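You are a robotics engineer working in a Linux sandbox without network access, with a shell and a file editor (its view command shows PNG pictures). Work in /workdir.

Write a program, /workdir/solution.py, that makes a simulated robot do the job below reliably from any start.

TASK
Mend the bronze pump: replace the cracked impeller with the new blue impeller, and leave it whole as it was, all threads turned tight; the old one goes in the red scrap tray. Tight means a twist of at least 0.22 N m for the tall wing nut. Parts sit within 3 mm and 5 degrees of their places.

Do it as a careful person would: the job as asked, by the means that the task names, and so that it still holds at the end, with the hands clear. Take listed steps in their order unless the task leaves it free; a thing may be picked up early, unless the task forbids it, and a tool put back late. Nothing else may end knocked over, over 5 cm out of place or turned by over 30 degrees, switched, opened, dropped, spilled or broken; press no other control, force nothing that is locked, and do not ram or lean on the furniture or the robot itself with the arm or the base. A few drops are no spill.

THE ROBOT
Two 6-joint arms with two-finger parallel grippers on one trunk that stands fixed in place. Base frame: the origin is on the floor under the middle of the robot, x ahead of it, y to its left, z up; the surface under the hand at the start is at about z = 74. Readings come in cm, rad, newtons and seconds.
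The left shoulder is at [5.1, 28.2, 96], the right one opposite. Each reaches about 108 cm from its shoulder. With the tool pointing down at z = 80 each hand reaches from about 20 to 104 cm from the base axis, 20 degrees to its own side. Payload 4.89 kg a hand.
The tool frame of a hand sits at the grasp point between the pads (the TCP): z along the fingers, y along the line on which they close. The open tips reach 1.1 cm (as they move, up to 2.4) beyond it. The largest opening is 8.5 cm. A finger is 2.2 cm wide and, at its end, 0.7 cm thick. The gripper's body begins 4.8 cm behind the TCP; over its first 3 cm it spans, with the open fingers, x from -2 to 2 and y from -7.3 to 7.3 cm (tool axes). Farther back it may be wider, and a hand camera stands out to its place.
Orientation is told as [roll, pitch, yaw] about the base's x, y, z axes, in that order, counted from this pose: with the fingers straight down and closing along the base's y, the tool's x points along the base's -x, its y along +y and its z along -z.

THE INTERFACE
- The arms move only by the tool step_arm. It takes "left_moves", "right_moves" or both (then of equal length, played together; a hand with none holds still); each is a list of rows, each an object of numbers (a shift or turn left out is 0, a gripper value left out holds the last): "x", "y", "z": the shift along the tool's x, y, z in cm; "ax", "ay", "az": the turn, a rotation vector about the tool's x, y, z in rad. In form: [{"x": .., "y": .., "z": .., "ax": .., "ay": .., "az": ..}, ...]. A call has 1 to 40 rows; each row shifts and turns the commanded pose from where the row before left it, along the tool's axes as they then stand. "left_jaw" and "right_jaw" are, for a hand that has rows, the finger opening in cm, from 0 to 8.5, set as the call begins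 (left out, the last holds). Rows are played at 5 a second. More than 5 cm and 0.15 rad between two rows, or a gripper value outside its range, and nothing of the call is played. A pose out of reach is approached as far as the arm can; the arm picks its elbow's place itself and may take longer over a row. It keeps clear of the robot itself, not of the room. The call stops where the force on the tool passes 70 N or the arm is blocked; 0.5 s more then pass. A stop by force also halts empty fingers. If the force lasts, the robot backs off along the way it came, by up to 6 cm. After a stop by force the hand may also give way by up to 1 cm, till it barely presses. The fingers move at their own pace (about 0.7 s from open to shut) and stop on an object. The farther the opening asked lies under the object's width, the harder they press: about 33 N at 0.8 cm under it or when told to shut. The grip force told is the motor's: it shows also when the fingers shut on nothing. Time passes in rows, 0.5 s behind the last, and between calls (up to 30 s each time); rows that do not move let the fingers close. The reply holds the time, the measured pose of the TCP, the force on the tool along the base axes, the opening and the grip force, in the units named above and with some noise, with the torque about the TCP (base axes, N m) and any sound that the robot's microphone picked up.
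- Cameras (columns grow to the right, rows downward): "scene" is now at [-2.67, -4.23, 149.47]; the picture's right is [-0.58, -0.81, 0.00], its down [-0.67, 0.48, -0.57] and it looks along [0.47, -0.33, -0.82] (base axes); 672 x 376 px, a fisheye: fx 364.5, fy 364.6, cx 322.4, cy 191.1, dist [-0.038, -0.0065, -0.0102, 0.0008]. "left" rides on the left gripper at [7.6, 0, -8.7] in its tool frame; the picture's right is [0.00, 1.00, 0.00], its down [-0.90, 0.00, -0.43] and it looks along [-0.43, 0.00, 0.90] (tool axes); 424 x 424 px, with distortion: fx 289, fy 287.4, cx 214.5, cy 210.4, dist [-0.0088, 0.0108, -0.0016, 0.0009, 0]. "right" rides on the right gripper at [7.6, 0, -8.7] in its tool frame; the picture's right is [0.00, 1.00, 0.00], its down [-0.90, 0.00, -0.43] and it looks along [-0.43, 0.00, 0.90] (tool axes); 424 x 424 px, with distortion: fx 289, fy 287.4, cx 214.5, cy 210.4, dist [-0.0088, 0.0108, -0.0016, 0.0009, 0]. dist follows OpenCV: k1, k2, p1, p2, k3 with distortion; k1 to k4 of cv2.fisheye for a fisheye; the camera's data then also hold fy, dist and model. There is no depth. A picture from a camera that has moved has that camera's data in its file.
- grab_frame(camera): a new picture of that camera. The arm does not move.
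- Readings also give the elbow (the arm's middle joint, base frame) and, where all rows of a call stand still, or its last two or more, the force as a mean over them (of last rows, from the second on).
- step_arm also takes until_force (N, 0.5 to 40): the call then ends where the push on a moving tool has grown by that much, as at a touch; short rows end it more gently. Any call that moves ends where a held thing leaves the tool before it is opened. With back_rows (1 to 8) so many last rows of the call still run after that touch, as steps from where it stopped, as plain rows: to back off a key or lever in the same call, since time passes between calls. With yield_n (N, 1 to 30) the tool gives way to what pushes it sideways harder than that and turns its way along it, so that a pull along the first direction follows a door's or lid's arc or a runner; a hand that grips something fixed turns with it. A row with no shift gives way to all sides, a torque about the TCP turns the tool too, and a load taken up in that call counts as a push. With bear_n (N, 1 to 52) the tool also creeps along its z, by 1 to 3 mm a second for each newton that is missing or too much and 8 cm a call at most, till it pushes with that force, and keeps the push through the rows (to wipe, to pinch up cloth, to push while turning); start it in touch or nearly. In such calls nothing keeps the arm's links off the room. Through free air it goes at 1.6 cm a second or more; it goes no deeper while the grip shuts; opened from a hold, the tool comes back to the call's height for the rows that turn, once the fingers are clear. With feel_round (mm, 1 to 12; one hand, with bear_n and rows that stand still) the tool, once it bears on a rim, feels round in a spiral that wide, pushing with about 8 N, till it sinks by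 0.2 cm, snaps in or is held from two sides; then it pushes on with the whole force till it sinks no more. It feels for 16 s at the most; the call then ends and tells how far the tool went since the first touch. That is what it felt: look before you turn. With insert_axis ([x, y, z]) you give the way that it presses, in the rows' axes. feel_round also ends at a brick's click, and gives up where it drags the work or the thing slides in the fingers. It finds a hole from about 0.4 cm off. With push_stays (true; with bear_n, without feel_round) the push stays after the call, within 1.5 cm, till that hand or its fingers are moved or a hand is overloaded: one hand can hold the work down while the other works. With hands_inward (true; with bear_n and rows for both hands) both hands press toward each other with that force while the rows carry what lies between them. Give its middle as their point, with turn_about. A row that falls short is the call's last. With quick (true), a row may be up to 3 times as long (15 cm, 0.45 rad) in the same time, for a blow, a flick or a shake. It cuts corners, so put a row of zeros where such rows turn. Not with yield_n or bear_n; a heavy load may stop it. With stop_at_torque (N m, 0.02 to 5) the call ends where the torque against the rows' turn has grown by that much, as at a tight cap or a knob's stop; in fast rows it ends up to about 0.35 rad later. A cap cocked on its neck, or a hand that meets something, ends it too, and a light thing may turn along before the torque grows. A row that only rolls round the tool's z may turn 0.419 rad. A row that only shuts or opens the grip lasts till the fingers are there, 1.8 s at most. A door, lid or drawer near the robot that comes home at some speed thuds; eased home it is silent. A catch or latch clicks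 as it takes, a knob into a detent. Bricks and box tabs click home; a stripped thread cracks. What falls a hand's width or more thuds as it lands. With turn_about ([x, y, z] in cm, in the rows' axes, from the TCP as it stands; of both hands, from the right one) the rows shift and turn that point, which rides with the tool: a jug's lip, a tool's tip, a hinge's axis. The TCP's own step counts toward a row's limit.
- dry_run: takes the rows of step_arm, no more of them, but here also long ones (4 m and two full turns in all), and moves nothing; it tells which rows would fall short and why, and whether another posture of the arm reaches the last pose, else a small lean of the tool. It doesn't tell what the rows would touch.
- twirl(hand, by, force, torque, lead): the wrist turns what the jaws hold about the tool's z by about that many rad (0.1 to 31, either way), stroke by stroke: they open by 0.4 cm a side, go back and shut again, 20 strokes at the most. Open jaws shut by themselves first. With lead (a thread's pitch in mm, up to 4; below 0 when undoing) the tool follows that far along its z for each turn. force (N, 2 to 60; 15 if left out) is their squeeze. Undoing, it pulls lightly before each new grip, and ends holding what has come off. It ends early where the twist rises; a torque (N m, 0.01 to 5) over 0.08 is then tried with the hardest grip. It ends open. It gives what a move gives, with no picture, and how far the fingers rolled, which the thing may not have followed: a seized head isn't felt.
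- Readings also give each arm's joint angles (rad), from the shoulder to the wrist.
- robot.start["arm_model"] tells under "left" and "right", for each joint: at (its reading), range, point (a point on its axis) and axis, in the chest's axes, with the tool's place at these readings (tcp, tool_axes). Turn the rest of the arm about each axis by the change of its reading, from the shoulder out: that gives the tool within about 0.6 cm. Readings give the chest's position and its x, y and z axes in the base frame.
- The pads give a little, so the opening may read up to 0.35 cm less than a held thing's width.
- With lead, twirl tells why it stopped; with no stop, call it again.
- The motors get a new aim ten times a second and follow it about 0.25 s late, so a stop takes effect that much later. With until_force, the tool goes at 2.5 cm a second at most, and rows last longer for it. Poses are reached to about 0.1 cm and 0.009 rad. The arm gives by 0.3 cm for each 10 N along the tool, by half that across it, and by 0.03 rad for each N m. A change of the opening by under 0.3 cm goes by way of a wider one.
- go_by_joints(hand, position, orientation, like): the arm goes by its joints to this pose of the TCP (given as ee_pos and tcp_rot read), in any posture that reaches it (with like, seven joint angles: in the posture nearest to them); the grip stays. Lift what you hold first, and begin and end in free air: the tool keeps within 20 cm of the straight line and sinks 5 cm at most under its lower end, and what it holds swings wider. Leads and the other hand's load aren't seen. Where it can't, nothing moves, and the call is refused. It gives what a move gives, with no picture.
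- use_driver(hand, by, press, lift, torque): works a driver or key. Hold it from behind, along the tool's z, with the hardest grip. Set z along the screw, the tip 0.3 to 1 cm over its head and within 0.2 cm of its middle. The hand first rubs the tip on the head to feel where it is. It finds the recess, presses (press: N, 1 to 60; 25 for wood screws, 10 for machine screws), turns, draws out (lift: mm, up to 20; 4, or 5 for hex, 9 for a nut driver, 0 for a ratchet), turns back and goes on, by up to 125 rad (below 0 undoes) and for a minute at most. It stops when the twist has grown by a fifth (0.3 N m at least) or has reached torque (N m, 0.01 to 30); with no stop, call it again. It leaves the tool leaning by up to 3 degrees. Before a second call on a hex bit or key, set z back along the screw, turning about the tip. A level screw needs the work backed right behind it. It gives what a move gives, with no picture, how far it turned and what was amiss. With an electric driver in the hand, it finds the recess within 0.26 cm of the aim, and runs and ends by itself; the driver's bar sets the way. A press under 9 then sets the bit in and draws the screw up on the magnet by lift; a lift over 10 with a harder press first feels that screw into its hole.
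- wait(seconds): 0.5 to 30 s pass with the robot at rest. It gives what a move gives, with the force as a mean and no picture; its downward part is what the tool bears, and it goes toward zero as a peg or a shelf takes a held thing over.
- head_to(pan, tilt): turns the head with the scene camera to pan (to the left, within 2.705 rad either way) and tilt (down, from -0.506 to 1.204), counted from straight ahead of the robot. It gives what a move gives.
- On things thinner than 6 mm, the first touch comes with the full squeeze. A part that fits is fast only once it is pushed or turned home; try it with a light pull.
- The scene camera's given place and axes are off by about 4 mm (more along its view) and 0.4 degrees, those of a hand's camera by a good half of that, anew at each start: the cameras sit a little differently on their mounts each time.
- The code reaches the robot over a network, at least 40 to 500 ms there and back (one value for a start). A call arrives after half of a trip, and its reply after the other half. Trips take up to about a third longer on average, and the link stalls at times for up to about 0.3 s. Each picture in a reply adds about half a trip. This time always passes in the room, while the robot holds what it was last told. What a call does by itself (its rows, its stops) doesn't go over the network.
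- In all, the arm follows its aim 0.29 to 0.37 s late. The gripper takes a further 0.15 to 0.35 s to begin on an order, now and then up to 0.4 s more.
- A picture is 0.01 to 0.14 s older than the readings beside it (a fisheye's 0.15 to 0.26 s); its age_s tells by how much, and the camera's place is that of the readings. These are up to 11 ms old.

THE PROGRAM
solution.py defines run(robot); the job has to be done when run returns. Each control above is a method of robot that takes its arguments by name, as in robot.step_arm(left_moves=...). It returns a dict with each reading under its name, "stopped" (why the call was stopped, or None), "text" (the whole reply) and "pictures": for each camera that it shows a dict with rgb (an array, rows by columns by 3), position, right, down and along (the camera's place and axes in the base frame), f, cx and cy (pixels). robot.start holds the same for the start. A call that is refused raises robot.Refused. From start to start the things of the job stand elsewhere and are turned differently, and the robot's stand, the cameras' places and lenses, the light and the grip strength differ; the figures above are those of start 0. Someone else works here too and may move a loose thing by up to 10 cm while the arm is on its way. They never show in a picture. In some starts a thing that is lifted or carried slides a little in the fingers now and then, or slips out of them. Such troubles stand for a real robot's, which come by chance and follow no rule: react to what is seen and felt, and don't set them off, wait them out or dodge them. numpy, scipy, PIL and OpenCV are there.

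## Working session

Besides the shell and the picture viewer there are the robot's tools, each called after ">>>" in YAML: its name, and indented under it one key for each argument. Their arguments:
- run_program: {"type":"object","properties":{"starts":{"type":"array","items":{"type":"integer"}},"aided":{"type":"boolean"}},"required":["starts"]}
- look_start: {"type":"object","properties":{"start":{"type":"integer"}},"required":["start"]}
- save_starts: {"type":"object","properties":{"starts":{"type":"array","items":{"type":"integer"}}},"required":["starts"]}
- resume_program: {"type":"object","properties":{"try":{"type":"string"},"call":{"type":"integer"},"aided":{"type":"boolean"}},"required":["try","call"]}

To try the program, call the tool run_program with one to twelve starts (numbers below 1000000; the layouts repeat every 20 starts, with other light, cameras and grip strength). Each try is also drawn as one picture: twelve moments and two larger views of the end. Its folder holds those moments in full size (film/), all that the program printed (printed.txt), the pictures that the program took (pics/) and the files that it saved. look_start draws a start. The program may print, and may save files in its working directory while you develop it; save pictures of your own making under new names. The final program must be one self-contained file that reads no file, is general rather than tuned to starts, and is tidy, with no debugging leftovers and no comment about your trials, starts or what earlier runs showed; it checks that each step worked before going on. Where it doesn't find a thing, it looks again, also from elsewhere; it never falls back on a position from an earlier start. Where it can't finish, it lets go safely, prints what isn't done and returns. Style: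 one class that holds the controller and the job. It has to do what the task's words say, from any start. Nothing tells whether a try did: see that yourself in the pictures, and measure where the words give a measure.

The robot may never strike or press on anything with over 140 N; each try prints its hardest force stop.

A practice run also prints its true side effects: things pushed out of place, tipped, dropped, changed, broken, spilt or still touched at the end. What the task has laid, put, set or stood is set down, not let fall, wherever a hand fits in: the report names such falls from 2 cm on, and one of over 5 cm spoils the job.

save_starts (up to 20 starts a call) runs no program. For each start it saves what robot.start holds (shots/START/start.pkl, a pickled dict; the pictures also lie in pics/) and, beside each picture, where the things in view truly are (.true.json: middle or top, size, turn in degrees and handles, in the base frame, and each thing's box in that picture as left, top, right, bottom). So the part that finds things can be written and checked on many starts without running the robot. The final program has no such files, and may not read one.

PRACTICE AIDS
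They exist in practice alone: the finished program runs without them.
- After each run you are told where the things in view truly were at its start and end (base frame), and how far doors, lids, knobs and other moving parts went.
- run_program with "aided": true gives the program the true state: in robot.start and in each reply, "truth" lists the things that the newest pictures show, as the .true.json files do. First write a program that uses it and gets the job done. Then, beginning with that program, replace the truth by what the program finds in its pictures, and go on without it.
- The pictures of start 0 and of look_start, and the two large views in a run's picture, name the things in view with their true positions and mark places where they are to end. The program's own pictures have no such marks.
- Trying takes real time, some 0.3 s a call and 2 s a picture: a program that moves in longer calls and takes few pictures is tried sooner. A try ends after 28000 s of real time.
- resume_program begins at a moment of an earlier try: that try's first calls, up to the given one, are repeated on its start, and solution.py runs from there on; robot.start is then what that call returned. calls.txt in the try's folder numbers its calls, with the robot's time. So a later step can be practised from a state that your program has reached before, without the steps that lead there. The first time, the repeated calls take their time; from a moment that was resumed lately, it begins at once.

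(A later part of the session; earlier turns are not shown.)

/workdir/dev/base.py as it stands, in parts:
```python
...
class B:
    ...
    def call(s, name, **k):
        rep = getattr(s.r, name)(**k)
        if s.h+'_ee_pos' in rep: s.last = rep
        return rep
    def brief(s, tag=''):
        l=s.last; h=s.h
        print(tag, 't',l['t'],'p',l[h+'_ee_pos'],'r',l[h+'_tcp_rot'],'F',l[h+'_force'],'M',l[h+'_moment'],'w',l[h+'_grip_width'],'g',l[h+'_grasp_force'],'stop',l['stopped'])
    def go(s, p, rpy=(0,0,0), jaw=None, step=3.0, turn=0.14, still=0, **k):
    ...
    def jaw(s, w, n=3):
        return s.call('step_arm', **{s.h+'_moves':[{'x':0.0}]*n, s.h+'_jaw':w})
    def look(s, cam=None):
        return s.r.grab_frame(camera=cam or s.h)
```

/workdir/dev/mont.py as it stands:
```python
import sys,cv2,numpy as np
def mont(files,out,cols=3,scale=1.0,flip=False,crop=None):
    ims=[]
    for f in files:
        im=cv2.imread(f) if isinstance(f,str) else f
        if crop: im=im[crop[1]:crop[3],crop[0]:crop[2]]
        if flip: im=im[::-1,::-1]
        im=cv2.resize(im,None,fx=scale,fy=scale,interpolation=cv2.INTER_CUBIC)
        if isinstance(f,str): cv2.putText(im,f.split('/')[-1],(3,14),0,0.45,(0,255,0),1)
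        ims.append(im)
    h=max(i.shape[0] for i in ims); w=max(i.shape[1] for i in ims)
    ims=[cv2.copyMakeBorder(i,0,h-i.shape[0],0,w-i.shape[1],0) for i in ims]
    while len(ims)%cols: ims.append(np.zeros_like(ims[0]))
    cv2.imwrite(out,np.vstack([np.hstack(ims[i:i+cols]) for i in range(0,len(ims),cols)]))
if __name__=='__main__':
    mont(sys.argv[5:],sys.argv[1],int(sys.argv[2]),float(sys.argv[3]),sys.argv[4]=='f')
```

```bash
cd /workdir; cut -c1-260 runs/003_start0/printed.txt | grep -v "^right\|^chest\|^\[{"; F=($(ls runs/003_start0/pics/*left.png)); python3 dev/mont.py pics/m1.png 4 0.9 n ${F[@]:1}
```

```text
 t 2.5 p [50.08, 19.94, 85.0] r [0.0, -0.002, 0.0] F [0.3, 0.1, 0.3] M [0.0, 0.02, 0.01] w 8.51 g 0.1 stop None
conv t 3.9 p [49.98, 20.01, 84.99] r [0.0, 0.0, 0.0] F [-0.4, -0.7, 0.7] M [0.04, 0.0, 0.01] w 8.51 g 0.1 stop None
conv t 5.2 p [49.98, 20.01, 84.99] r [0.0, 0.0, 0.0] F [1.3, 0.5, 0.0] M [0.0, -0.01, -0.03] w 8.51 g 0.1 stop None
conv t 6.6 p [49.98, 20.01, 84.99] r [0.0, 0.0, 0.0] F [0.4, 0.0, 0.1] M [0.03, -0.03, 0.01] w 8.51 g 0.0 stop None
conv t 7.9 p [49.97, 20.01, 84.99] r [0.0, 0.0, 0.0] F [0.9, 0.3, -0.1] M [-0.04, 0.0, 0.03] w 8.51 g 0.1 stop None
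still t 9.7 p [49.98, 20.01, 84.99] r [0.0, 0.0, 0.0] F [-0.2, -0.1, -0.3] M [-0.03, -0.01, 0.02] w 8.51 g 0.0 stop None
still t 11.4 p [49.98, 20.01, 84.99] r [0.0, 0.0, 0.0] F [0.3, -0.2, -0.7] M [0.0, 0.02, -0.01] w 8.51 g 0.1 stop None
above t 13.7 p [49.96, 20.08, 77.43] r [0.0, 0.0, 0.0] F [0.2, -0.1, 0.3] M [0.03, 0.0, -0.03] w 8.51 g 0.0 stop None
touch 8.5 t 20.8 p [50.03, 20.01, 75.07] r [0.0, 0.0, 0.0] F [0.0, -0.5, 0.8] M [0.01, 0.01, 0.03] w 8.51 g 0.2 stop stopped in row 28 (left hand): the force on the tool changed by as much as was asked; the commanded pose now lies on the row's line, as far alo
wait t 22.7 p [50.03, 20.01, 75.07] r [0.0, 0.0, 0.0] F [-0.5, 0.5, 0.1] M [0.0, -0.02, 0.0] w 8.51 g 0.2 stop None
above t 24.7 p [49.95, 19.92, 77.49] r [0.0, 0.0, 0.0] F [0.1, 0.2, 0.6] M [-0.02, 0.0, -0.02] w 5.04 g 0.0 stop None
touch 5 t 29.8 p [50.01, 20.0, 76.09] r [0.0, 0.0, 0.0] F [0.0, -0.2, 1.0] M [-0.01, -0.03, 0.01] w 5.04 g 0.1 stop stopped in row 18 (left hand): the force on the tool changed by as much as was asked; the commanded pose now lies on the row's line, as far alon
wait t 31.8 p [50.01, 20.0, 76.09] r [0.0, 0.0, 0.0] F [-0.1, 0.3, 0.5] M [0.0, -0.01, 0.03] w 5.04 g 0.0 stop None
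above t 33.7 p [50.02, 19.97, 77.49] r [0.0, 0.0, 0.0] F [0.0, 0.5, 0.6] M [0.04, 0.01, 0.05] w 3.61 g 0.0 stop None
touch 3.6 t 38.1 p [50.01, 19.98, 76.28] r [0.0, 0.0, 0.0] F [-0.3, 0.0, -0.8] M [0.01, -0.02, -0.02] w 3.61 g 0.0 stop stopped in row 14 (left hand): the force on the tool changed by as much as was asked; the commanded pose now lies on the row's line, as far 
wait t 40.1 p [50.01, 19.98, 76.28] r [0.0, 0.0, 0.0] F [-1.2, 0.0, 1.0] M [-0.01, -0.01, 0.02] w 3.61 g 0.0 stop None
above t 42.0 p [50.02, 19.98, 77.52] r [0.0, 0.0, 0.0] F [-0.1, 0.5, -0.4] M [-0.01, 0.0, -0.01] w 2.83 g 0.1 stop None
touch 2.8 t 46.8 p [50.02, 19.95, 76.37] r [0.0, 0.0, 0.0] F [0.1, 0.0, 0.1] M [-0.01, -0.04, 0.0] w 2.83 g 0.1 stop stopped in row 16 (left hand): the force on the tool changed by as much as was asked; the commanded pose now lies on the row's line, as far alo
wait t 48.7 p [50.01, 19.95, 76.37] r [0.0, 0.0, 0.0] F [-0.4, 0.1, -0.2] M [-0.02, -0.03, -0.03] w 2.83 g 0.0 stop None
above t 50.6 p [50.01, 20.0, 77.46] r [0.0, 0.0, 0.0] F [1.1, 0.7, -0.5] M [-0.02, -0.02, 0.01] w 2.03 g 0.1 stop None
touch 2 t 54.9 p [49.96, 20.01, 76.39] r [0.0, 0.0, 0.0] F [-1.3, -0.7, 0.6] M [0.02, 0.03, 0.0] w 2.03 g 0.0 stop stopped in row 13 (left hand): the force on the tool changed by as much as was asked; the commanded pose now lies on the row's line, as far along
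wait t 56.8 p [49.95, 20.01, 76.39] r [0.0, 0.0, 0.0] F [0.3, 0.0, 0.2] M [0.0, -0.04, 0.03] w 2.03 g 0.0 stop None
above t 58.7 p [49.96, 20.0, 77.54] r [0.0, 0.0, 0.0] F [-0.6, -0.4, 0.5] M [0.01, -0.02, 0.0] w 1.2 g 0.1 stop None
touch 1.2 t 63.2 p [50.01, 20.02, 76.43] r [0.0, 0.0, 0.0] F [0.9, -0.2, -0.3] M [0.0, 0.03, -0.03] w 1.2 g 0.2 stop stopped in row 14 (left hand): the force on the tool changed by as much as was asked; the commanded pose now lies on the row's line, as far alo
wait t 65.2 p [50.0, 20.02, 76.43] r [0.0, 0.0, 0.0] F [0.4, 0.3, 0.8] M [-0.02, 0.03, 0.02] w 1.2 g 0.1 stop None
above t 67.1 p [49.97, 20.01, 77.53] r [0.0, 0.0, 0.0] F [-0.2, -0.1, 0.7] M [0.01, 0.01, 0.01] w 0.02 g 23.7 stop None
touch 0 t 71.4 p [50.03, 19.99, 76.38] r [0.0, 0.0, 0.0] F [0.7, -0.7, 2.0] M [0.02, -0.04, -0.02] w 0.02 g 23.3 stop stopped in row 14 (left hand): the force on the tool changed by as much as was asked; the commanded pose now lies on the row's line, as far al
wait t 73.4 p [50.03, 19.99, 76.38] r [0.0, 0.0, 0.0] F [-0.4, 0.4, -0.2] M [0.0, -0.02, 0.01] w 0.02 g 23.5 stop None
 t 79.5 p [61.63, 8.55, 85.0] r [0.0, -0.005, 0.0] F [-0.2, -0.2, -0.5] M [0.0, 0.01, 0.0] w 5.03 g 0.0 stop None
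 t 80.8 p [61.66, 8.64, 84.98] r [0.005, 0.002, 0.0] F [0.1, 0.4, 0.1] M [-0.03, 0.01, -0.03] w 5.03 g 0.1 stop None
grip t 84.2 p [61.75, 8.59, 85.0] r [0.005, 0.002, 0.0] F [1.0, -0.5, 0.4] M [0.02, 0.0, -0.01] w 3.55 g 17.1 stop None
t: 126.0
left_ee_pos: [61.73, 8.61, 85.14]
left_tcp_rot: [-0.001, 0.009, -0.285]
left_force: [-0.3, -0.9, 0.2]
left_mean force: [-0.08, -0.17, 0.08]
left_moment: [0.01, 0.03, 0.0]
left_grip_width: 5.37
left_grasp_force: 0.0
left_joint angles: [0.332, 0.545, 0.0, 1.653, 2.187, 1.569, 0.045]
left_elbow: [26.54, 34.17, 132.52]
head pan, tilt: [-0.62, 0.96]
fingers rolled: -6.004
strokes: 4
```

View /workdir/pics/m1.png

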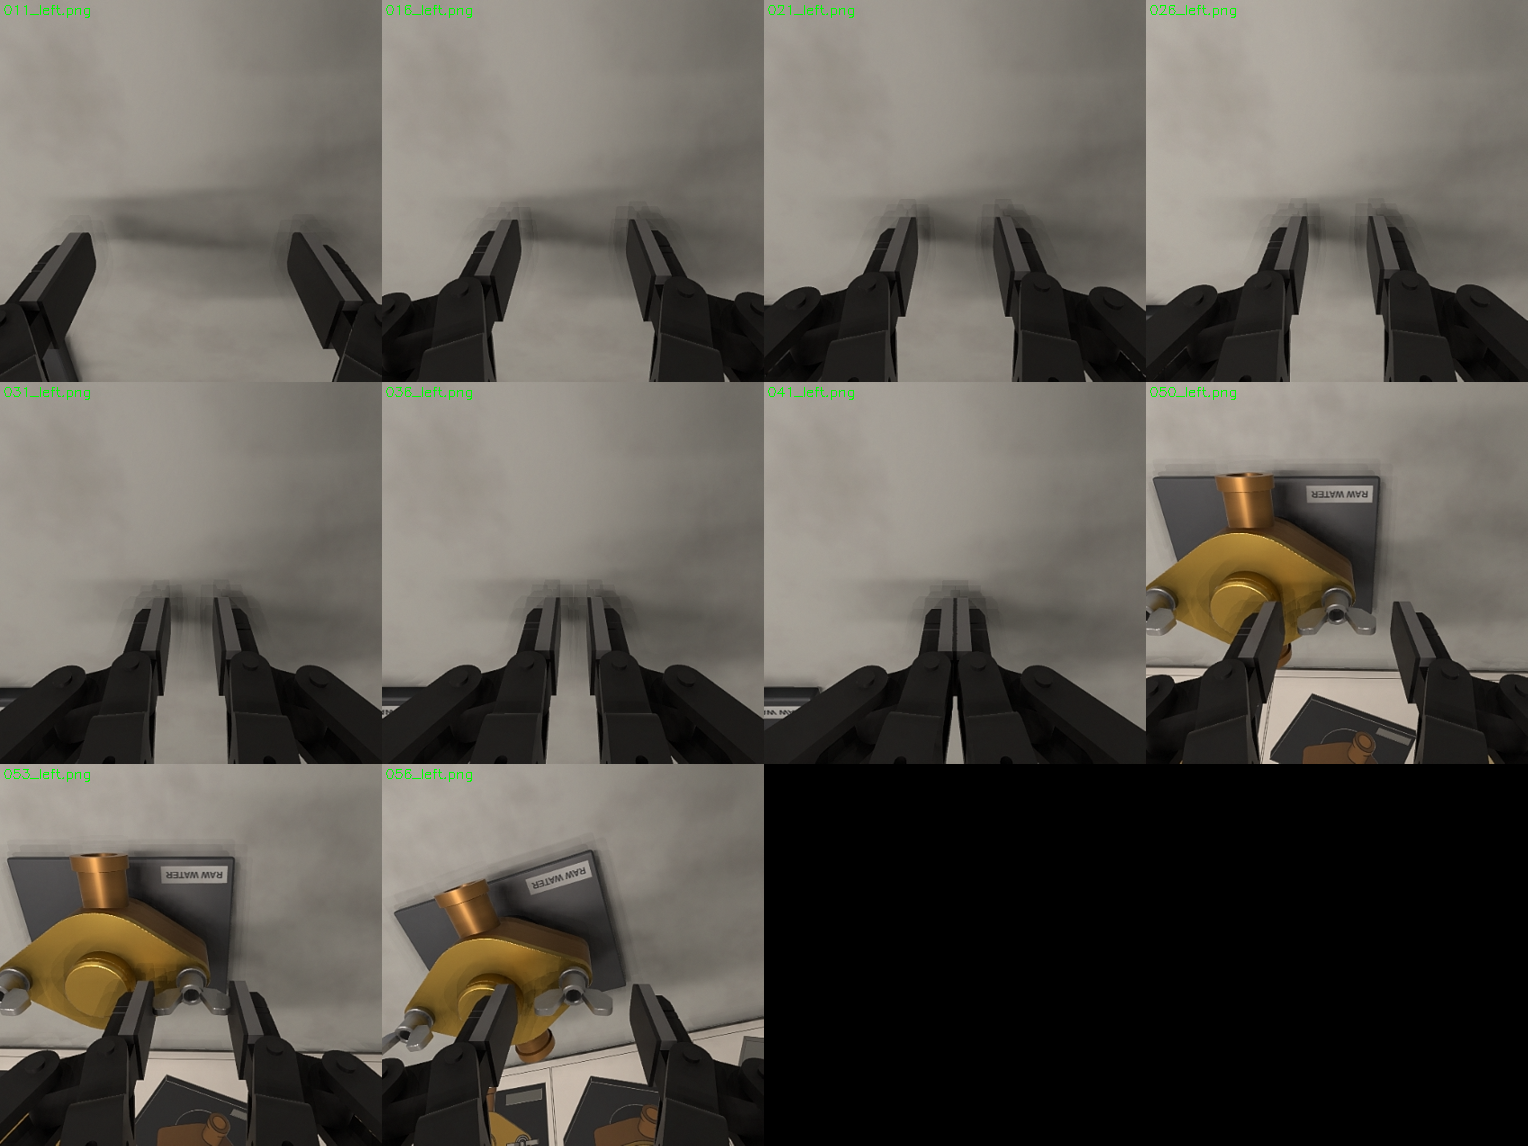

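```bash
cd /workdir; cat >> dev/base.py <<'EOF'
    def truth(s, rep=None, names=('nut','cover','impeller','pump')):
        rep = rep or s.look()
        for o in rep.get('truth',[]):
            if any(n in o['name'] for n in names): print('     T',o['name'],o['centre'],o['size'],'yaw',o['yaw'],'tilt',o['tilt'],o['foot_top_z'])
    def extra(s, rep):
        print('   ', [l for l in rep['text'].split('\n') if not l.startswith(('left','right','chest','head','t:'))])
EOF
cat > dev/e3.py <<'EOF'
def run(robot):
    b = B(robot)
    b.call('wait',seconds=0.5)
    for i in range(3):
        rep=b.call('twirl',hand='left',by=-31.0,lead=-1.25,force=30); b.brief(); b.extra(rep)
        b.truth()
        if rep['left_grasp_force']>3: break
EOF
cat dev/base.py dev/e3.py > solution.py
```

```text
(no output)
```

>>> resume_program:
  try: "003_start0"
  call: 44
  aided: true

```text
start 0: the program ran to its end; ended at 307 s after 7 calls; force stops 0; side effects: ip nut0 is still touched; picture: runs/004_start0/film.png
truly, at the start (base frame, cm): blue impeller middle [57.2, -11.4, 75.8], turned 144.0 degrees; brass cover middle [61.7, 4.0, 81.5], turned -90.0 degrees; tall wing nut middle [61.7, 8.6, 82.5], turned -90.0 degrees; tall wing nut middle [61.7, -0.6, 82.5], turned -90.0 degrees; red scrap tray top [62.7, -23.5, 74.4], turned -90.0 degrees; blue towel middle [62.7, -42.8, 75.5], its own corners [[64.5, -36.0, 74.2], [67.7, -43.8, 74.1], [61.1, -51.6, 74.1], [50.4, -45.2, 74.1]], 27% lying open; leaflet middle [83.6, 9.0, 87.3], turned -92.0 degrees; bronze pump body middle [61.7, 4.0, 78.0], turned -90.0 degrees; red scrap tray middle [62.7, -23.5, 75.6], turned -90.0 degrees; red wiper middle [69.0, -65.8, 75.5], its own corners [[63.2,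 -56.5, 74.1], [63.8, -65.7, 74.1], [75.8, -70.0, 74.1], [70.8, -59.1, 74.3]], 27% lying open
truly, at the end (base frame, cm): blue impeller middle [57.2, -11.4, 75.8], turned 144.0 degrees; brass cover middle [61.7, 4.0, 81.5], turned -90.0 degrees; tall wing nut middle [61.7, 8.6, 83.6], turned 44.0 degrees; tall wing nut middle [61.7, -0.6, 82.5], turned -90.0 degrees; red scrap tray top [62.7, -23.5, 74.4], turned -90.0 degrees; bronze pump body middle [61.7, 4.0, 78.0], turned -90.0 degrees; leaflet middle [83.6, 9.0, 87.3], turned -92.0 degrees; blue towel middle [62.7, -42.8, 75.5], its own corners [[64.5, -36.0, 74.2], [67.7, -43.8, 74.1], [61.1, -51.6, 74.1], [50.4, -45.2, 74.1]], 27% lying open; red scrap tray middle [62.7, -23.5, 75.6], turned -90.0 degrees; red wiper middle [69.0, -65.8, 75.5], its own corners [[63.2, -56.5, 74.1], [63.8, -65.7, 74.1], [75.8, -70.0, 74.1], [70.8, -59.1, 74.3]], 27% lying open
 t 200.9 p [61.7, 8.58, 85.43] r [-0.004, -0.016, 2.323] F [0.1, 0.8, -0.8] M [-0.01, 0.01, -0.06] w 5.35 g 0.0 stop None
    ['fingers rolled: -15.184', 'strokes: 6']
     T blue impeller [57.2, -11.4, 75.8] [5.4, 4.9, 3.6] yaw 144.0 tilt 0 [74.0, 77.6]
     T brass cover [61.7, 4.0, 81.5] [11.2, 7.2, 1.8] yaw -90.0 tilt 0 [80.6, 82.4]
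     T tall wing nut [61.7, 8.6, 82.9] [3.6, 1.6, 2.9] yaw 43.0 tilt 0 [81.4, 84.3]
     T tall wing nut [61.7, -0.6, 82.5] [3.6, 1.6, 2.9] yaw -90.0 tilt 0 [81.1, 84.0]
     T bronze pump body [61.7, 4.0, 78.0] [15.0, 12.0, 8.1] yaw -90.0 tilt 0 [74.0, 82.1]
 t 271.2 p [61.72, 8.59, 85.66] r [0.005, -0.011, 2.322] F [0.3, -0.5, -0.7] M [-0.06, 0.02, -0.01] w 5.24 g 0.0 stop None
    ['fingers rolled: -12.566', 'strokes: 5']
     T blue impeller [57.2, -11.4, 75.8] [5.4, 4.9, 3.6] yaw 144.0 tilt 0 [74.0, 77.6]
     T brass cover [61.7, 4.0, 81.5] [11.2, 7.2, 1.8] yaw -90.0 tilt 0 [80.6, 82.4]
     T tall wing nut [61.7, 8.6, 83.1] [3.6, 1.6, 2.9] yaw 44.0 tilt 0 [81.6, 84.5]
     T tall wing nut [61.7, -0.6, 82.5] [3.6, 1.6, 2.9] yaw -90.0 tilt 0 [81.1, 84.0]
     T bronze pump body [61.7, 4.0, 78.0] [15.0, 12.0, 8.1] yaw -90.0 tilt 0 [74.0, 82.1]
 t 306.3 p [61.78, 8.58, 86.3] r [0.001, -0.005, 2.321] F [0.3, -0.7, -0.3] M [-0.01, 0.03, 0.0] w 3.54 g 32.9 stop it has come off its thread and is still held
    ['fingers rolled: -6.283', 'strokes: 3', 'stopped: it has come off its thread and is still held']
     T blue impeller [57.2, -11.4, 75.8] [5.4, 4.9, 3.6] yaw 144.0 tilt 0 [74.0, 77.6]
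     T brass cover [61.7, 4.0, 81.5] [11.2, 7.2, 1.8] yaw -90.0 tilt 0 [80.6, 82.4]
     T tall wing nut [61.7, 8.6, 83.6] [3.6, 1.6, 2.9] yaw 44.0 tilt 1 [82.2, 85.1]
     T tall wing nut [61.7, -0.6, 82.5] [3.6, 1.6, 2.9] yaw -90.0 tilt 0 [81.1, 84.0]
     T bronze pump body [61.7, 4.0, 78.0] [15.0, 12.0, 8.1] yaw -90.0 tilt 0 [74.0, 82.1]
```

```bash
cd /workdir; ls runs; cat $(ls -d runs/*|tail -1)/printed.txt
```

```text
002_start0
003_start0
004_start0
 t 200.9 p [61.7, 8.58, 85.43] r [-0.004, -0.016, 2.323] F [0.1, 0.8, -0.8] M [-0.01, 0.01, -0.06] w 5.35 g 0.0 stop None
    ['fingers rolled: -15.184', 'strokes: 6']
     T blue impeller [57.2, -11.4, 75.8] [5.4, 4.9, 3.6] yaw 144.0 tilt 0 [74.0, 77.6]
     T brass cover [61.7, 4.0, 81.5] [11.2, 7.2, 1.8] yaw -90.0 tilt 0 [80.6, 82.4]
     T tall wing nut [61.7, 8.6, 82.9] [3.6, 1.6, 2.9] yaw 43.0 tilt 0 [81.4, 84.3]
     T tall wing nut [61.7, -0.6, 82.5] [3.6, 1.6, 2.9] yaw -90.0 tilt 0 [81.1, 84.0]
     T bronze pump body [61.7, 4.0, 78.0] [15.0, 12.0, 8.1] yaw -90.0 tilt 0 [74.0, 82.1]
 t 271.2 p [61.72, 8.59, 85.66] r [0.005, -0.011, 2.322] F [0.3, -0.5, -0.7] M [-0.06, 0.02, -0.01] w 5.24 g 0.0 stop None
    ['fingers rolled: -12.566', 'strokes: 5']
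     T blue impeller [57.2, -11.4, 75.8] [5.4, 4.9, 3.6] yaw 144.0 tilt 0 [74.0, 77.6]
     T brass cover [61.7, 4.0, 81.5] [11.2, 7.2, 1.8] yaw -90.0 tilt 0 [80.6, 82.4]
     T tall wing nut [61.7, 8.6, 83.1] [3.6, 1.6, 2.9] yaw 44.0 tilt 0 [81.6, 84.5]
     T tall wing nut [61.7, -0.6, 82.5] [3.6, 1.6, 2.9] yaw -90.0 tilt 0 [81.1, 84.0]
     T bronze pump body [61.7, 4.0, 78.0] [15.0, 12.0, 8.1] yaw -90.0 tilt 0 [74.0, 82.1]
 t 306.3 p [61.78, 8.58, 86.3] r [0.001, -0.005, 2.321] F [0.3, -0.7, -0.3] M [-0.01, 0.03, 0.0] w 3.54 g 32.9 stop it has come off its thread and is still held
    ['fingers rolled: -6.283', 'strokes: 3', 'stopped: it has come off its thread and is still held']
     T blue impeller [57.2, -11.4, 75.8] [5.4, 4.9, 3.6] yaw 144.0 tilt 0 [74.0, 77.6]
     T brass cover [61.7, 4.0, 81.5] [11.2, 7.2, 1.8] yaw -90.0 tilt 0 [80.6, 82.4]
     T tall wing nut [61.7, 8.6, 83.6] [3.6, 1.6, 2.9] yaw 44.0 tilt 1 [82.2, 85.1]
     T tall wing nut [61.7, -0.6, 82.5] [3.6, 1.6, 2.9] yaw -90.0 tilt 0 [81.1, 84.0]
     T bronze pump body [61.7, 4.0, 78.0] [15.0, 12.0, 8.1] yaw -90.0 tilt 0 [74.0, 82.1]
```

```bash
cd /workdir; cat >> dev/base.py <<'EOF'
    def rows(s, rows, jaw=None, **k):
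        k[s.h+'_moves']=[{a:float(v) for a,v in r.items()} or {'x':0.0} for r in rows]
        if jaw is not None: k[s.h+'_jaw']=jaw
        return s.call('step_arm', **k)
    def yaw_to(s, y, jaw=None):
        d = y - s.last[s.h+'_tcp_rot'][2]
        n = int(np.ceil(abs(d)/0.41))
        return s.rows([{'az':-d/n}]*n, jaw)
EOF
cat > dev/e4.py <<'EOF'
def run(robot):
    b = B(robot)
    b.call('wait',seconds=0.5)
    b.rows([{'z':-1}]*3); b.yaw_to(0); b.brief(); b.truth()
    b.go([58,20,88]); b.go([58,20,78.6]); b.brief()
    b.go([58,20,77.5],step=0.1,until_force=3); b.brief('down'); b.truth()
    b.jaw(5.0); b.go([58,20,82]); b.truth()
    b.go([58,20,90]); b.go([61.7,-0.6,90]); b.go([61.7,-0.6,85]); b.go([61.7,-0.6,85]); b.brief()
    b.jaw(2.7,5); b.brief('grip')
    for i in range(5):
        b.rows([{'az':-0.04}]*1); b.brief('crack')
    b.rows([{'az':-(np.pi/2-0.2)/4,'z':-0.125/16}]*4); b.brief('first')
    for i in range(14):
        b.rows([{}]*3+[{'az':np.pi/8}]*8, jaw=4.8); b.brief('back')
        b.rows([{}]*4+[{'az':-np.pi/8,'z':-0.125/16}]*8, jaw=2.7); b.brief('fwd %d'%i)
        if i>=9:
            b.rows([{'z':-0.1}]*2+[{}]*3); b.brief('pull')
            if abs(b.last['left_force'][2])<2.0: break
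            b.rows([{'z':0.2}]);
    b.truth()
EOF
cat dev/base.py dev/e4.py > solution.py
```

```text
(no output)
```

>>> resume_program:
  try: "004_start0"
  call: 7
  aided: true

```text
start 0: the program crashed; ended at 15 s after 2 calls; force stops 0; side effects: none; picture: runs/005_start0/film.png
truly, at the start (base frame, cm): blue impeller middle [57.2, -11.4, 75.8], turned 144.0 degrees; brass cover middle [61.7, 4.0, 81.5], turned -90.0 degrees; tall wing nut middle [61.7, 8.6, 82.5], turned -90.0 degrees; tall wing nut middle [61.7, -0.6, 82.5], turned -90.0 degrees; red scrap tray top [62.7, -23.5, 74.4], turned -90.0 degrees; blue towel middle [62.7, -42.8, 75.5], its own corners [[64.5, -36.0, 74.2], [67.7, -43.8, 74.1], [61.1, -51.6, 74.1], [50.4, -45.2, 74.1]], 27% lying open; leaflet middle [83.6, 9.0, 87.3], turned -92.0 degrees; bronze pump body middle [61.7, 4.0, 78.0], turned -90.0 degrees; red scrap tray middle [62.7, -23.5, 75.6], turned -90.0 degrees; red wiper middle [69.0, -65.8, 75.5], its own corners [[63.2, -56.5, 74.1], [63.8, -65.7, 74.1], [75.8, -70.0, 74.1], [70.8, -59.1, 74.3]], 27% lying open
truly, at the end (base frame, cm): blue impeller middle [57.2, -11.4, 75.8], turned 144.0 degrees; brass cover middle [61.7, 4.0, 81.5], turned -90.0 degrees; tall wing nut middle [61.7, 8.6, 82.5], turned -90.0 degrees; tall wing nut middle [61.7, -0.6, 82.5], turned -90.0 degrees; red scrap tray top [62.7, -23.5, 74.4], turned -90.0 degrees; bronze pump body middle [61.7, 4.0, 78.0], turned -90.0 degrees; blue towel middle [62.7, -42.8, 75.5], its own corners [[64.5, -36.0, 74.2], [67.7, -43.8, 74.1], [61.1, -51.6, 74.1], [50.4, -45.2, 74.1]], 27% lying open; red scrap tray middle [62.7, -23.5, 75.6], turned -90.0 degrees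; leaflet middle [83.6, 9.0, 87.3], turned -92.0 degrees; red wiper middle [69.0, -65.8, 75.5], its own corners [[63.2, -56.5, 74.1], [63.8, -65.7, 74.1], [75.8, -70.0, 74.1], [70.8, -59.1, 74.3]], 27% lying open
Traceback (most recent call last):
  File "solution.py", line 55, in run
    b.rows([{'z':-1}]*3); b.yaw_to(0); b.brief(); b.truth()
                          ~~~~~~~~^^^
  File "solution.py", line 51, in yaw_to
    return s.rows([{'az':-d/n}]*n, jaw)
                         ~~^~
ZeroDivisionError: float division by zero
```

```bash
cd /workdir; ls runs; cat runs/004_start0/calls.txt | tail -8
```

```text
002_start0
003_start0
004_start0
005_start0
44 126.5 s grab_frame
45 128.2 s wait
46 200.9 s twirl
47 201.3 s grab_frame
48 271.2 s twirl
49 271.6 s grab_frame
50 306.3 s twirl
51 306.7 s grab_frame
```

```bash
cd /workdir; sed -i 's/n = int(np.ceil(abs(d)\/0.41))/n = max(1,int(np.ceil(abs(d)\/0.41)))/' dev/base.py; cat dev/base.py dev/e4.py > solution.py
```

```text
(no output)
```

>>> resume_program:
  try: "004_start0"
  call: 51
  aided: true

```text
start 0: the program ran to its end; ended at 450 s after 52 calls; force stops 0; side effects: ip nut1 is still touched; picture: runs/006_start0/film.png
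truly, at the start (base frame, cm): blue impeller middle [57.2, -11.4, 75.8], turned 144.0 degrees; brass cover middle [61.7, 4.0, 81.5], turned -90.0 degrees; tall wing nut middle [61.7, 8.6, 82.5], turned -90.0 degrees; tall wing nut middle [61.7, -0.6, 82.5], turned -90.0 degrees; red scrap tray top [62.7, -23.5, 74.4], turned -90.0 degrees; blue towel middle [62.7, -42.8, 75.5], its own corners [[64.5, -36.0, 74.2], [67.7, -43.8, 74.1], [61.1, -51.6, 74.1], [50.4, -45.2, 74.1]], 27% lying open; leaflet middle [83.6, 9.0, 87.3], turned -92.0 degrees; bronze pump body middle [61.7, 4.0, 78.0], turned -90.0 degrees; red scrap tray middle [62.7, -23.5, 75.6], turned -90.0 degrees; red wiper middle [69.0, -65.8, 75.5], its own corners [[63.2, -56.5, 74.1], [63.8, -65.7, 74.1], [75.8, -70.0, 74.1], [70.8, -59.1, 74.3]], 27% lying open
truly, at the end (base frame, cm): blue impeller middle [57.2, -11.4, 75.8], turned 144.0 degrees; brass cover middle [61.7, 4.0, 81.5], turned -90.0 degrees; tall wing nut middle [58.1, 20.1, 75.4], turned -90.0 degrees; tall wing nut middle [61.7, -0.6, 83.4], turned 2.0 degrees; red scrap tray top [62.7, -23.5, 74.4], turned -90.0 degrees; bronze pump body middle [61.7, 4.0, 78.0], turned -90.0 degrees; leaflet middle [83.6, 9.0, 87.3], turned -92.0 degrees; red scrap tray middle [62.7, -23.5, 75.6], turned -90.0 degrees; blue towel middle [62.7, -42.8, 75.5], its own corners [[64.5, -36.0, 74.2], [67.7, -43.8, 74.1], [61.1, -51.6, 74.1], [50.4, -45.2, 74.1]], 27% lying open; red wiper middle [69.0, -65.8, 75.5], its own corners [[63.2, -56.5, 74.1], [63.8, -65.7, 74.1], [75.8, -70.0, 74.1], [70.8, -59.1, 74.3]], 27% lying open
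, 0.01, -0.03] w 4.88 g 0.0 stop None
fwd 5 t 391.8 p [61.7, -0.55, 85.57] r [-0.004, 0.002, 1.569] F [-3.1, 4.8, 0.2] M [0.14, -0.16, -0.02] w 3.6 g 26.5 stop None
back t 396.0 p [61.76, -0.61, 85.56] r [-0.004, -0.004, -1.574] F [0.2, 0.0, 0.5] M [-0.02, 0.03, -0.04] w 4.81 g 0.0 stop None
fwd 6 t 400.1 p [61.71, -0.59, 85.63] r [-0.002, 0.002, 1.564] F [-0.5, 0.0, -0.7] M [-0.02, -0.21, 0.0] w 3.6 g 26.3 stop None
back t 403.9 p [61.76, -0.62, 85.62] r [-0.005, 0.0, -1.571] F [-1.3, -0.3, -0.5] M [0.0, 0.02, -0.02] w 4.82 g 0.0 stop None
fwd 7 t 407.8 p [61.69, -0.58, 85.69] r [-0.002, 0.0, 1.564] F [-2.0, 1.0, -0.3] M [-0.05, -0.24, -0.02] w 3.6 g 32.7 stop None
back t 411.5 p [61.74, -0.62, 85.7] r [-0.005, -0.002, -1.576] F [-0.4, -0.1, 0.3] M [-0.02, 0.04, -0.01] w 4.75 g 0.1 stop None
fwd 8 t 415.7 p [61.7, -0.59, 85.73] r [-0.002, 0.002, 1.567] F [-0.9, 0.0, -0.5] M [-0.04, -0.2, -0.01] w 3.6 g 26.1 stop None
back t 419.5 p [61.71, -0.59, 85.77] r [-0.003, 0.0, -1.576] F [-0.1, 0.1, -0.2] M [0.02, -0.02, -0.02] w 4.86 g 0.0 stop None
fwd 9 t 423.8 p [61.68, -0.62, 85.82] r [-0.004, 0.004, 1.567] F [-1.2, 0.6, -0.4] M [-0.01, 0.01, -0.02] w 3.55 g 32.2 stop None
pull t 425.9 p [61.68, -0.62, 85.83] r [-0.004, 0.004, 1.567] F [-0.7, 0.0, -5.8] M [-0.02, 0.01, -0.07] w 3.55 g 31.9 stop None
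back t 431.0 p [61.67, -0.61, 85.82] r [-0.003, -0.006, -1.574] F [0.0, 0.0, 0.0] M [-0.01, -0.01, 0.02] w 4.85 g 0.1 stop None
fwd 10 t 435.1 p [61.71, -0.6, 85.92] r [-0.003, 0.0, 1.564] F [0.3, 0.4, -0.5] M [-0.02, 0.0, -0.03] w 3.56 g 32.1 stop None
pull t 437.4 p [61.71, -0.6, 85.92] r [-0.003, 0.0, 1.566] F [-0.1, 0.0, -5.6] M [-0.03, 0.01, -0.02] w 3.56 g 32.3 stop None
back t 442.9 p [61.78, -0.63, 85.91] r [-0.005, -0.002, -1.573] F [-0.3, 0.2, -0.8] M [0.0, -0.02, 0.0] w 4.81 g 0.1 stop None
fwd 11 t 446.9 p [61.75, -0.6, 86.01] r [0.0, 0.0, 1.564] F [-0.9, 0.2, -0.7] M [0.01, 0.01, -0.01] w 3.58 g 32.1 stop None
pull t 449.0 p [61.75, -0.6, 86.2] r [0.0, 0.002, 1.564] F [0.6, 0.3, 0.6] M [-0.01, 0.0, 0.03] w 3.58 g 32.3 stop None
     T blue impeller [57.2, -11.4, 75.8] [5.4, 4.9, 3.6] yaw 144.0 tilt 0 [74.0, 77.6]
     T brass cover [61.7, 4.0, 81.5] [11.2, 7.2, 1.8] yaw -90.0 tilt 0 [80.6, 82.4]
     T tall wing nut [58.1, 20.1, 75.4] [3.6, 1.6, 2.9] yaw -90.0 tilt 0 [74.0, 76.9]
     T tall wing nut [61.7, -0.6, 83.4] [3.6, 1.6, 2.9] yaw 2.0 tilt 0 [82.0, 84.8]
     T bronze pump body [61.7, 4.0, 78.0] [15.0, 12.0, 8.1] yaw -90.0 tilt 0 [74.0, 82.1]
```

```bash
cd /workdir; cut -c1-170 runs/006_start0/printed.txt; tail -1 runs/006_start0/calls.txt
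```

```text
 t 312.8 p [61.79, 8.54, 89.28] r [0.002, 0.005, 0.002] F [0.0, -0.8, -0.6] M [-0.03, -0.03, -0.02] w 3.55 g 32.7 stop None
     T blue impeller [57.2, -11.4, 75.8] [5.4, 4.9, 3.6] yaw 144.0 tilt 0 [74.0, 77.6]
     T brass cover [61.7, 4.0, 81.5] [11.2, 7.2, 1.8] yaw -90.0 tilt 0 [80.6, 82.4]
     T tall wing nut [61.9, 8.6, 86.7] [3.6, 1.6, 2.9] yaw -90.0 tilt 2 [85.2, 88.2]
     T tall wing nut [61.7, -0.6, 82.5] [3.6, 1.6, 2.9] yaw -90.0 tilt 0 [81.1, 84.0]
     T bronze pump body [61.7, 4.0, 78.0] [15.0, 12.0, 8.1] yaw -90.0 tilt 0 [74.0, 82.1]
 t 317.5 p [58.0, 20.15, 78.59] r [-0.003, -0.001, 0.001] F [0.2, -0.1, -0.1] M [-0.03, 0.0, -0.01] w 3.55 g 33.2 stop None
down t 320.2 p [58.01, 20.01, 78.02] r [-0.003, -0.001, 0.001] F [0.0, -0.2, 0.5] M [-0.01, -0.02, -0.01] w 3.55 g 32.9 stop stopped in row 9 (left hand): the force on th
     T blue impeller [57.2, -11.4, 75.8] [5.4, 4.9, 3.6] yaw 144.0 tilt 0 [74.0, 77.6]
     T brass cover [61.7, 4.0, 81.5] [11.2, 7.2, 1.8] yaw -90.0 tilt 0 [80.6, 82.4]
     T tall wing nut [58.1, 20.0, 75.5] [3.6, 1.6, 2.9] yaw -90.0 tilt 2 [74.0, 76.9]
     T tall wing nut [61.7, -0.6, 82.5] [3.6, 1.6, 2.9] yaw -90.0 tilt 0 [81.1, 84.0]
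     T bronze pump body [61.7, 4.0, 78.0] [15.0, 12.0, 8.1] yaw -90.0 tilt 0 [74.0, 82.1]
     T blue impeller [57.2, -11.4, 75.8] [5.4, 4.9, 3.6] yaw 144.0 tilt 0 [74.0, 77.6]
     T brass cover [61.7, 4.0, 81.5] [11.2, 7.2, 1.8] yaw -90.0 tilt 0 [80.6, 82.4]
     T tall wing nut [58.1, 20.1, 75.4] [3.6, 1.6, 2.9] yaw -90.0 tilt 0 [74.0, 76.9]
     T tall wing nut [61.7, -0.6, 82.5] [3.6, 1.6, 2.9] yaw -90.0 tilt 0 [81.1, 84.0]
     T bronze pump body [61.7, 4.0, 78.0] [15.0, 12.0, 8.1] yaw -90.0 tilt 0 [74.0, 82.1]
 t 332.5 p [61.77, -0.61, 84.99] r [0.002, 0.002, 0.002] F [0.4, -0.4, -0.2] M [-0.01, 0.0, 0.03] w 5.04 g 0.0 stop None
grip t 335.1 p [61.77, -0.6, 84.99] r [0.002, 0.001, -0.007] F [-0.8, -0.3, 0.0] M [-0.03, -0.04, 0.02] w 3.56 g 32.5 stop None
crack t 336.4 p [61.77, -0.6, 85.0] r [0.002, 0.002, 0.035] F [-0.3, 0.0, 0.3] M [-0.04, 0.01, -0.09] w 3.56 g 32.1 stop None
crack t 337.8 p [61.77, -0.6, 85.0] r [0.002, 0.002, 0.07] F [1.9, 2.5, -0.1] M [-0.02, -0.01, -0.04] w 3.56 g 32.8 stop None
crack t 339.1 p [61.77, -0.6, 85.0] r [0.004, 0.0, 0.113] F [-0.2, 3.0, 0.0] M [-0.01, -0.01, -0.08] w 3.56 g 31.7 stop None
crack t 340.5 p [61.77, -0.6, 85.0] r [0.002, 0.004, 0.152] F [-0.4, 1.4, -0.3] M [0.01, 0.02, -0.04] w 3.56 g 32.6 stop None
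crack t 341.8 p [61.77, -0.59, 85.0] r [0.002, 0.003, 0.196] F [0.6, -0.1, 0.4] M [0.04, 0.01, -0.01] w 3.56 g 32.7 stop None
first t 343.7 p [61.7, -0.55, 85.03] r [0.002, 0.002, 1.569] F [0.3, 1.7, -0.1] M [-0.04, -0.04, -0.07] w 3.56 g 31.8 stop None
back t 347.5 p [61.75, -0.65, 85.11] r [-0.002, 0.0, -1.576] F [-0.4, 0.5, 0.0] M [-0.02, 0.01, 0.02] w 4.85 g 0.0 stop None
fwd 0 t 351.6 p [61.7, -0.55, 85.14] r [-0.004, -0.002, 1.569] F [-2.3, 4.5, 0.3] M [0.04, -0.05, -0.05] w 3.55 g 32.5 stop None
back t 356.0 p [61.75, -0.62, 85.19] r [-0.002, -0.004, -1.572] F [0.9, 0.6, 0.5] M [0.0, 0.01, -0.03] w 4.82 g 0.0 stop None
fwd 1 t 360.1 p [61.72, -0.58, 85.28] r [-0.002, 0.001, 1.56] F [-0.7, -0.2, -0.1] M [-0.02, 0.03, -0.06] w 3.55 g 32.4 stop None
back t 363.9 p [61.75, -0.6, 85.23] r [-0.005, 0.0, -1.574] F [-0.5, -0.3, 0.3] M [0.0, -0.01, 0.0] w 4.88 g 0.1 stop None
fwd 2 t 367.8 p [61.73, -0.61, 85.3] r [0.0, 0.002, 1.571] F [-2.9, 2.3, 1.5] M [0.02, -0.08, -0.03] w 3.55 g 26.0 stop None
back t 371.6 p [61.77, -0.65, 85.27] r [-0.004, 0.0, -1.574] F [0.6, 0.0, 0.5] M [0.01, 0.03, 0.0] w 4.88 g 0.0 stop None
fwd 3 t 375.5 p [61.72, -0.57, 85.33] r [-0.002, 0.002, 1.569] F [-2.3, 5.9, 1.0] M [0.09, -0.14, -0.01] w 3.56 g 32.7 stop None
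back t 379.7 p [61.75, -0.65, 85.34] r [-0.002, -0.004, -1.574] F [1.2, 0.0, 0.0] M [-0.02, 0.01, 0.01] w 4.87 g 0.1 stop None
fwd 4 t 383.8 p [61.69, -0.55, 85.42] r [-0.004, 0.002, 1.567] F [-1.8, 5.2, 0.7] M [0.1, -0.17, -0.03] w 3.6 g 32.4 stop None
back t 387.8 p [61.72, -0.65, 85.51] r [-0.005, -0.005, -1.573] F [0.5, -0.1, -1.0] M [0.0, 0.01, -0.03] w 4.88 g 0.0 stop None
fwd 5 t 391.8 p [61.7, -0.55, 85.57] r [-0.004, 0.002, 1.569] F [-3.1, 4.8, 0.2] M [0.14, -0.16, -0.02] w 3.6 g 26.5 stop None
back t 396.0 p [61.76, -0.61, 85.56] r [-0.004, -0.004, -1.574] F [0.2, 0.0, 0.5] M [-0.02, 0.03, -0.04] w 4.81 g 0.0 stop None
fwd 6 t 400.1 p [61.71, -0.59, 85.63] r [-0.002, 0.002, 1.564] F [-0.5, 0.0, -0.7] M [-0.02, -0.21, 0.0] w 3.6 g 26.3 stop None
back t 403.9 p [61.76, -0.62, 85.62] r [-0.005, 0.0, -1.571] F [-1.3, -0.3, -0.5] M [0.0, 0.02, -0.02] w 4.82 g 0.0 stop None
fwd 7 t 407.8 p [61.69, -0.58, 85.69] r [-0.002, 0.0, 1.564] F [-2.0, 1.0, -0.3] M [-0.05, -0.24, -0.02] w 3.6 g 32.7 stop None
back t 411.5 p [61.74, -0.62, 85.7] r [-0.005, -0.002, -1.576] F [-0.4, -0.1, 0.3] M [-0.02, 0.04, -0.01] w 4.75 g 0.1 stop None
fwd 8 t 415.7 p [61.7, -0.59, 85.73] r [-0.002, 0.002, 1.567] F [-0.9, 0.0, -0.5] M [-0.04, -0.2, -0.01] w 3.6 g 26.1 stop None
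back t 419.5 p [61.71, -0.59, 85.77] r [-0.003, 0.0, -1.576] F [-0.1, 0.1, -0.2] M [0.02, -0.02, -0.02] w 4.86 g 0.0 stop None
fwd 9 t 423.8 p [61.68, -0.62, 85.82] r [-0.004, 0.004, 1.567] F [-1.2, 0.6, -0.4] M [-0.01, 0.01, -0.02] w 3.55 g 32.2 stop None
pull t 425.9 p [61.68, -0.62, 85.83] r [-0.004, 0.004, 1.567] F [-0.7, 0.0, -5.8] M [-0.02, 0.01, -0.07] w 3.55 g 31.9 stop None
back t 431.0 p [61.67, -0.61, 85.82] r [-0.003, -0.006, -1.574] F [0.0, 0.0, 0.0] M [-0.01, -0.01, 0.02] w 4.85 g 0.1 stop None
fwd 10 t 435.1 p [61.71, -0.6, 85.92] r [-0.003, 0.0, 1.564] F [0.3, 0.4, -0.5] M [-0.02, 0.0, -0.03] w 3.56 g 32.1 stop None
pull t 437.4 p [61.71, -0.6, 85.92] r [-0.003, 0.0, 1.566] F [-0.1, 0.0, -5.6] M [-0.03, 0.01, -0.02] w 3.56 g 32.3 stop None
back t 442.9 p [61.78, -0.63, 85.91] r [-0.005, -0.002, -1.573] F [-0.3, 0.2, -0.8] M [0.0, -0.02, 0.0] w 4.81 g 0.1 stop None
fwd 11 t 446.9 p [61.75, -0.6, 86.01] r [0.0, 0.0, 1.564] F [-0.9, 0.2, -0.7] M [0.01, 0.01, -0.01] w 3.58 g 32.1 stop None
pull t 449.0 p [61.75, -0.6, 86.2] r [0.0, 0.002, 1.564] F [0.6, 0.3, 0.6] M [-0.01, 0.0, 0.03] w 3.58 g 32.3 stop None
     T blue impeller [57.2, -11.4, 75.8] [5.4, 4.9, 3.6] yaw 144.0 tilt 0 [74.0, 77.6]
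     T brass cover [61.7, 4.0, 81.5] [11.2, 7.2, 1.8] yaw -90.0 tilt 0 [80.6, 82.4]
     T tall wing nut [58.1, 20.1, 75.4] [3.6, 1.6, 2.9] yaw -90.0 tilt 0 [74.0, 76.9]
     T tall wing nut [61.7, -0.6, 83.4] [3.6, 1.6, 2.9] yaw 2.0 tilt 0 [82.0, 84.8]
     T bronze pump body [61.7, 4.0, 78.0] [15.0, 12.0, 8.1] yaw -90.0 tilt 0 [74.0, 82.1]
103 449.5 s grab_frame
```

```bash
cd /workdir; cat > dev/e5.py <<'EOF'
def run(robot):
    b = B(robot)
    b.call('wait',seconds=0.5)
    b.rows([{'z':-1}]*3); b.yaw_to(0); b.brief(); b.truth(names=['nut'])
    b.go([52,20,89]); b.go([52,20,78.6]); b.brief()
    rep=b.go([52,20,77.5],step=0.1,until_force=3); print(rep['stopped']); b.look()
    b.jaw(5.0); b.go([52,20,82]); b.truth(names=['nut'])
    b.go([52,20,90]); b.go([61.7,4,88],jaw=6); b.look()
    b.go([61.7,4,83.7],jaw=4.2); b.go([61.7,4,83.7]); b.brief(); b.look()
    b.jaw(1.8,5); b.brief('grip'); b.look()
    b.rows([{'z':-0.2}]*4+[{}]*3); b.brief('lift'); b.look()
    b.rows([{'z':-0.5}]*4+[{}]*3); b.brief('lift'); b.truth()
    b.go([61.7,4,88]); b.go([47,6,88]); b.go([47,6,77.8]); b.look()
    b.go([47,6,76.5],step=0.1,until_force=3); b.brief('down')
    b.jaw(4.5); b.go([47,6,82],jaw=8.5); b.truth()
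    b.go([47,6,90]); b.go([61.7,4,92]); b.truth()
    b.go([61.7,4,85]); b.look()
    b.go([64.5,4,84.5],(0,0.43,0)); b.look()
    b.go([61.7,4,85],(0,-0.5,0)); b.look()
    b.go([61.7,4,85],(0,0,0),jaw=3); b.look()
EOF
cat dev/base.py dev/e5.py > solution.py
```

```text
(no output)
```

>>> resume_program:
  try: "006_start0"
  call: 103
  aided: true

```text
start 0: the program ran to its end; ended at 516 s after 42 calls; force stops 0; side effects: none; picture: runs/007_start0/film.png
truly, at the start (base frame, cm): blue impeller middle [57.2, -11.4, 75.8], turned 144.0 degrees; brass cover middle [61.7, 4.0, 81.5], turned -90.0 degrees; tall wing nut middle [61.7, 8.6, 82.5], turned -90.0 degrees; tall wing nut middle [61.7, -0.6, 82.5], turned -90.0 degrees; red scrap tray top [62.7, -23.5, 74.4], turned -90.0 degrees; blue towel middle [62.7, -42.8, 75.5], its own corners [[64.5, -36.0, 74.2], [67.7, -43.8, 74.1], [61.1, -51.6, 74.1], [50.4, -45.2, 74.1]], 27% lying open; leaflet middle [83.6, 9.0, 87.3], turned -92.0 degrees; bronze pump body middle [61.7, 4.0, 78.0], turned -90.0 degrees; red scrap tray middle [62.7, -23.5, 75.6], turned -90.0 degrees; red wiper middle [69.0, -65.8, 75.5], its own corners [[63.2, -56.5, 74.1], [63.8, -65.7, 74.1], [75.8, -70.0, 74.1], [70.8, -59.1, 74.3]], 27% lying open
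truly, at the end (base frame, cm): blue impeller middle [57.2, -11.4, 75.8], turned 144.0 degrees; brass cover middle [47.1, 5.9, 74.9], turned -90.0 degrees; tall wing nut middle [58.1, 20.0, 75.4], turned -89.0 degrees; tall wing nut middle [52.0, 20.0, 75.4], turned -88.0 degrees; cracked impeller middle [61.7, 4.0, 80.0], turned -90.0 degrees; red scrap tray top [62.7, -23.5, 74.4], turned -90.0 degrees; bronze pump body middle [61.7, 4.0, 78.0], turned -90.0 degrees; leaflet middle [83.6, 9.0, 87.3], turned -92.0 degrees; red scrap tray middle [62.7, -23.5, 75.6], turned -90.0 degrees; blue towel middle [62.7, -42.8, 75.5], its own corners [[64.5, -36.0, 74.2], [67.7, -43.8, 74.1], [61.1, -51.6, 74.1], [50.4, -45.2, 74.1]], 27% lying open; red wiper middle [69.0, -65.8, 75.5], its own corners [[63.2, -56.5, 74.1], [63.8, -65.7, 74.1], [75.8, -70.0, 74.1], [70.8, -59.1, 74.3]], 27% lying open
78.44] r [-0.005, -0.003, 0.0] F [0.2, 1.0, -1.2] M [0.01, -0.01, 0.01] w 3.55 g 31.8 stop None
stopped in row 5 (left hand): the force on the tool changed by as much as was asked; the commanded pose now lies on the row's line, as far along as the tool got
     T tall wing nut [58.1, 20.0, 75.4] [3.6, 1.6, 2.9] yaw -89.0 tilt 0 [74.0, 76.9]
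     T tall wing nut [52.0, 20.0, 75.4] [3.6, 1.6, 2.9] yaw -88.0 tilt 0 [74.0, 76.9]
 t 475.1 p [61.73, 4.0, 83.68] r [-0.002, 0.001, 0.0] F [-0.2, -0.3, 0.1] M [0.03, 0.0, -0.03] w 4.2 g 0.0 stop None
grip t 478.5 p [61.71, 4.0, 83.69] r [0.005, -0.004, 0.0] F [0.3, 0.3, 0.5] M [0.14, 0.08, 0.05] w 3.27 g 32.7 stop None
lift t 481.7 p [61.69, 3.98, 84.47] r [0.005, -0.004, 0.0] F [0.5, -0.2, -2.6] M [0.03, 0.0, 0.01] w 3.27 g 32.9 stop None
lift t 484.9 p [61.69, 3.98, 86.54] r [0.005, -0.004, 0.0] F [-0.9, 0.2, -3.1] M [0.04, -0.01, 0.0] w 3.27 g 32.6 stop None
     T blue impeller [57.2, -11.4, 75.8] [5.4, 4.9, 3.6] yaw 144.0 tilt 0 [74.0, 77.6]
     T brass cover [61.7, 4.0, 84.3] [11.2, 7.2, 1.8] yaw -90.0 tilt 0 [83.4, 85.2]
     T tall wing nut [52.0, 20.0, 75.4] [3.6, 1.6, 2.9] yaw -88.0 tilt 0 [74.0, 76.9]
     T cracked impeller [61.7, 4.0, 80.0] [5.4, 4.9, 3.6] yaw -90.0 tilt 0 [78.2, 81.8]
     T bronze pump body [61.7, 4.0, 78.0] [15.0, 12.0, 8.1] yaw -90.0 tilt 0 [74.0, 82.1]
down t 495.0 p [47.06, 5.89, 77.09] r [0.005, -0.004, 0.0] F [-0.6, -0.2, -3.4] M [-0.06, 0.01, 0.01] w 3.27 g 32.8 stop stopped in row 11 (left hand): the force on the tool changed by as much as was asked; the commanded pose now lies on the row's line, as far along as the tool got
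     T blue impeller [57.2, -11.4, 75.8] [5.4, 4.9, 3.6] yaw 144.0 tilt 0 [74.0, 77.6]
     T brass cover [47.1, 5.9, 74.9] [11.2, 7.2, 1.8] yaw -90.0 tilt 0 [74.0, 75.8]
     T tall wing nut [52.0, 20.0, 75.4] [3.6, 1.6, 2.9] yaw -88.0 tilt 0 [74.0, 76.9]
     T bronze pump body [61.7, 4.0, 78.0] [15.0, 12.0, 8.1] yaw -90.0 tilt 0 [74.0, 82.1]
     T blue impeller [57.2, -11.4, 75.8] [5.4, 4.9, 3.6] yaw 144.0 tilt 0 [74.0, 77.6]
     T brass cover [47.1, 5.9, 74.9] [11.2, 7.2, 1.8] yaw -90.0 tilt 0 [74.0, 75.8]
     T tall wing nut [58.1, 20.0, 75.4] [3.6, 1.6, 2.9] yaw -89.0 tilt 0 [74.0, 76.9]
     T tall wing nut [52.0, 20.0, 75.4] [3.6, 1.6, 2.9] yaw -88.0 tilt 0 [74.0, 76.9]
     T cracked impeller [61.7, 4.0, 80.0] [5.4, 4.9, 3.6] yaw -90.0 tilt 0 [78.2, 81.8]
     T bronze pump body [61.7, 4.0, 78.0] [15.0, 12.0, 8.1] yaw -90.0 tilt 0 [74.0, 82.1]
```

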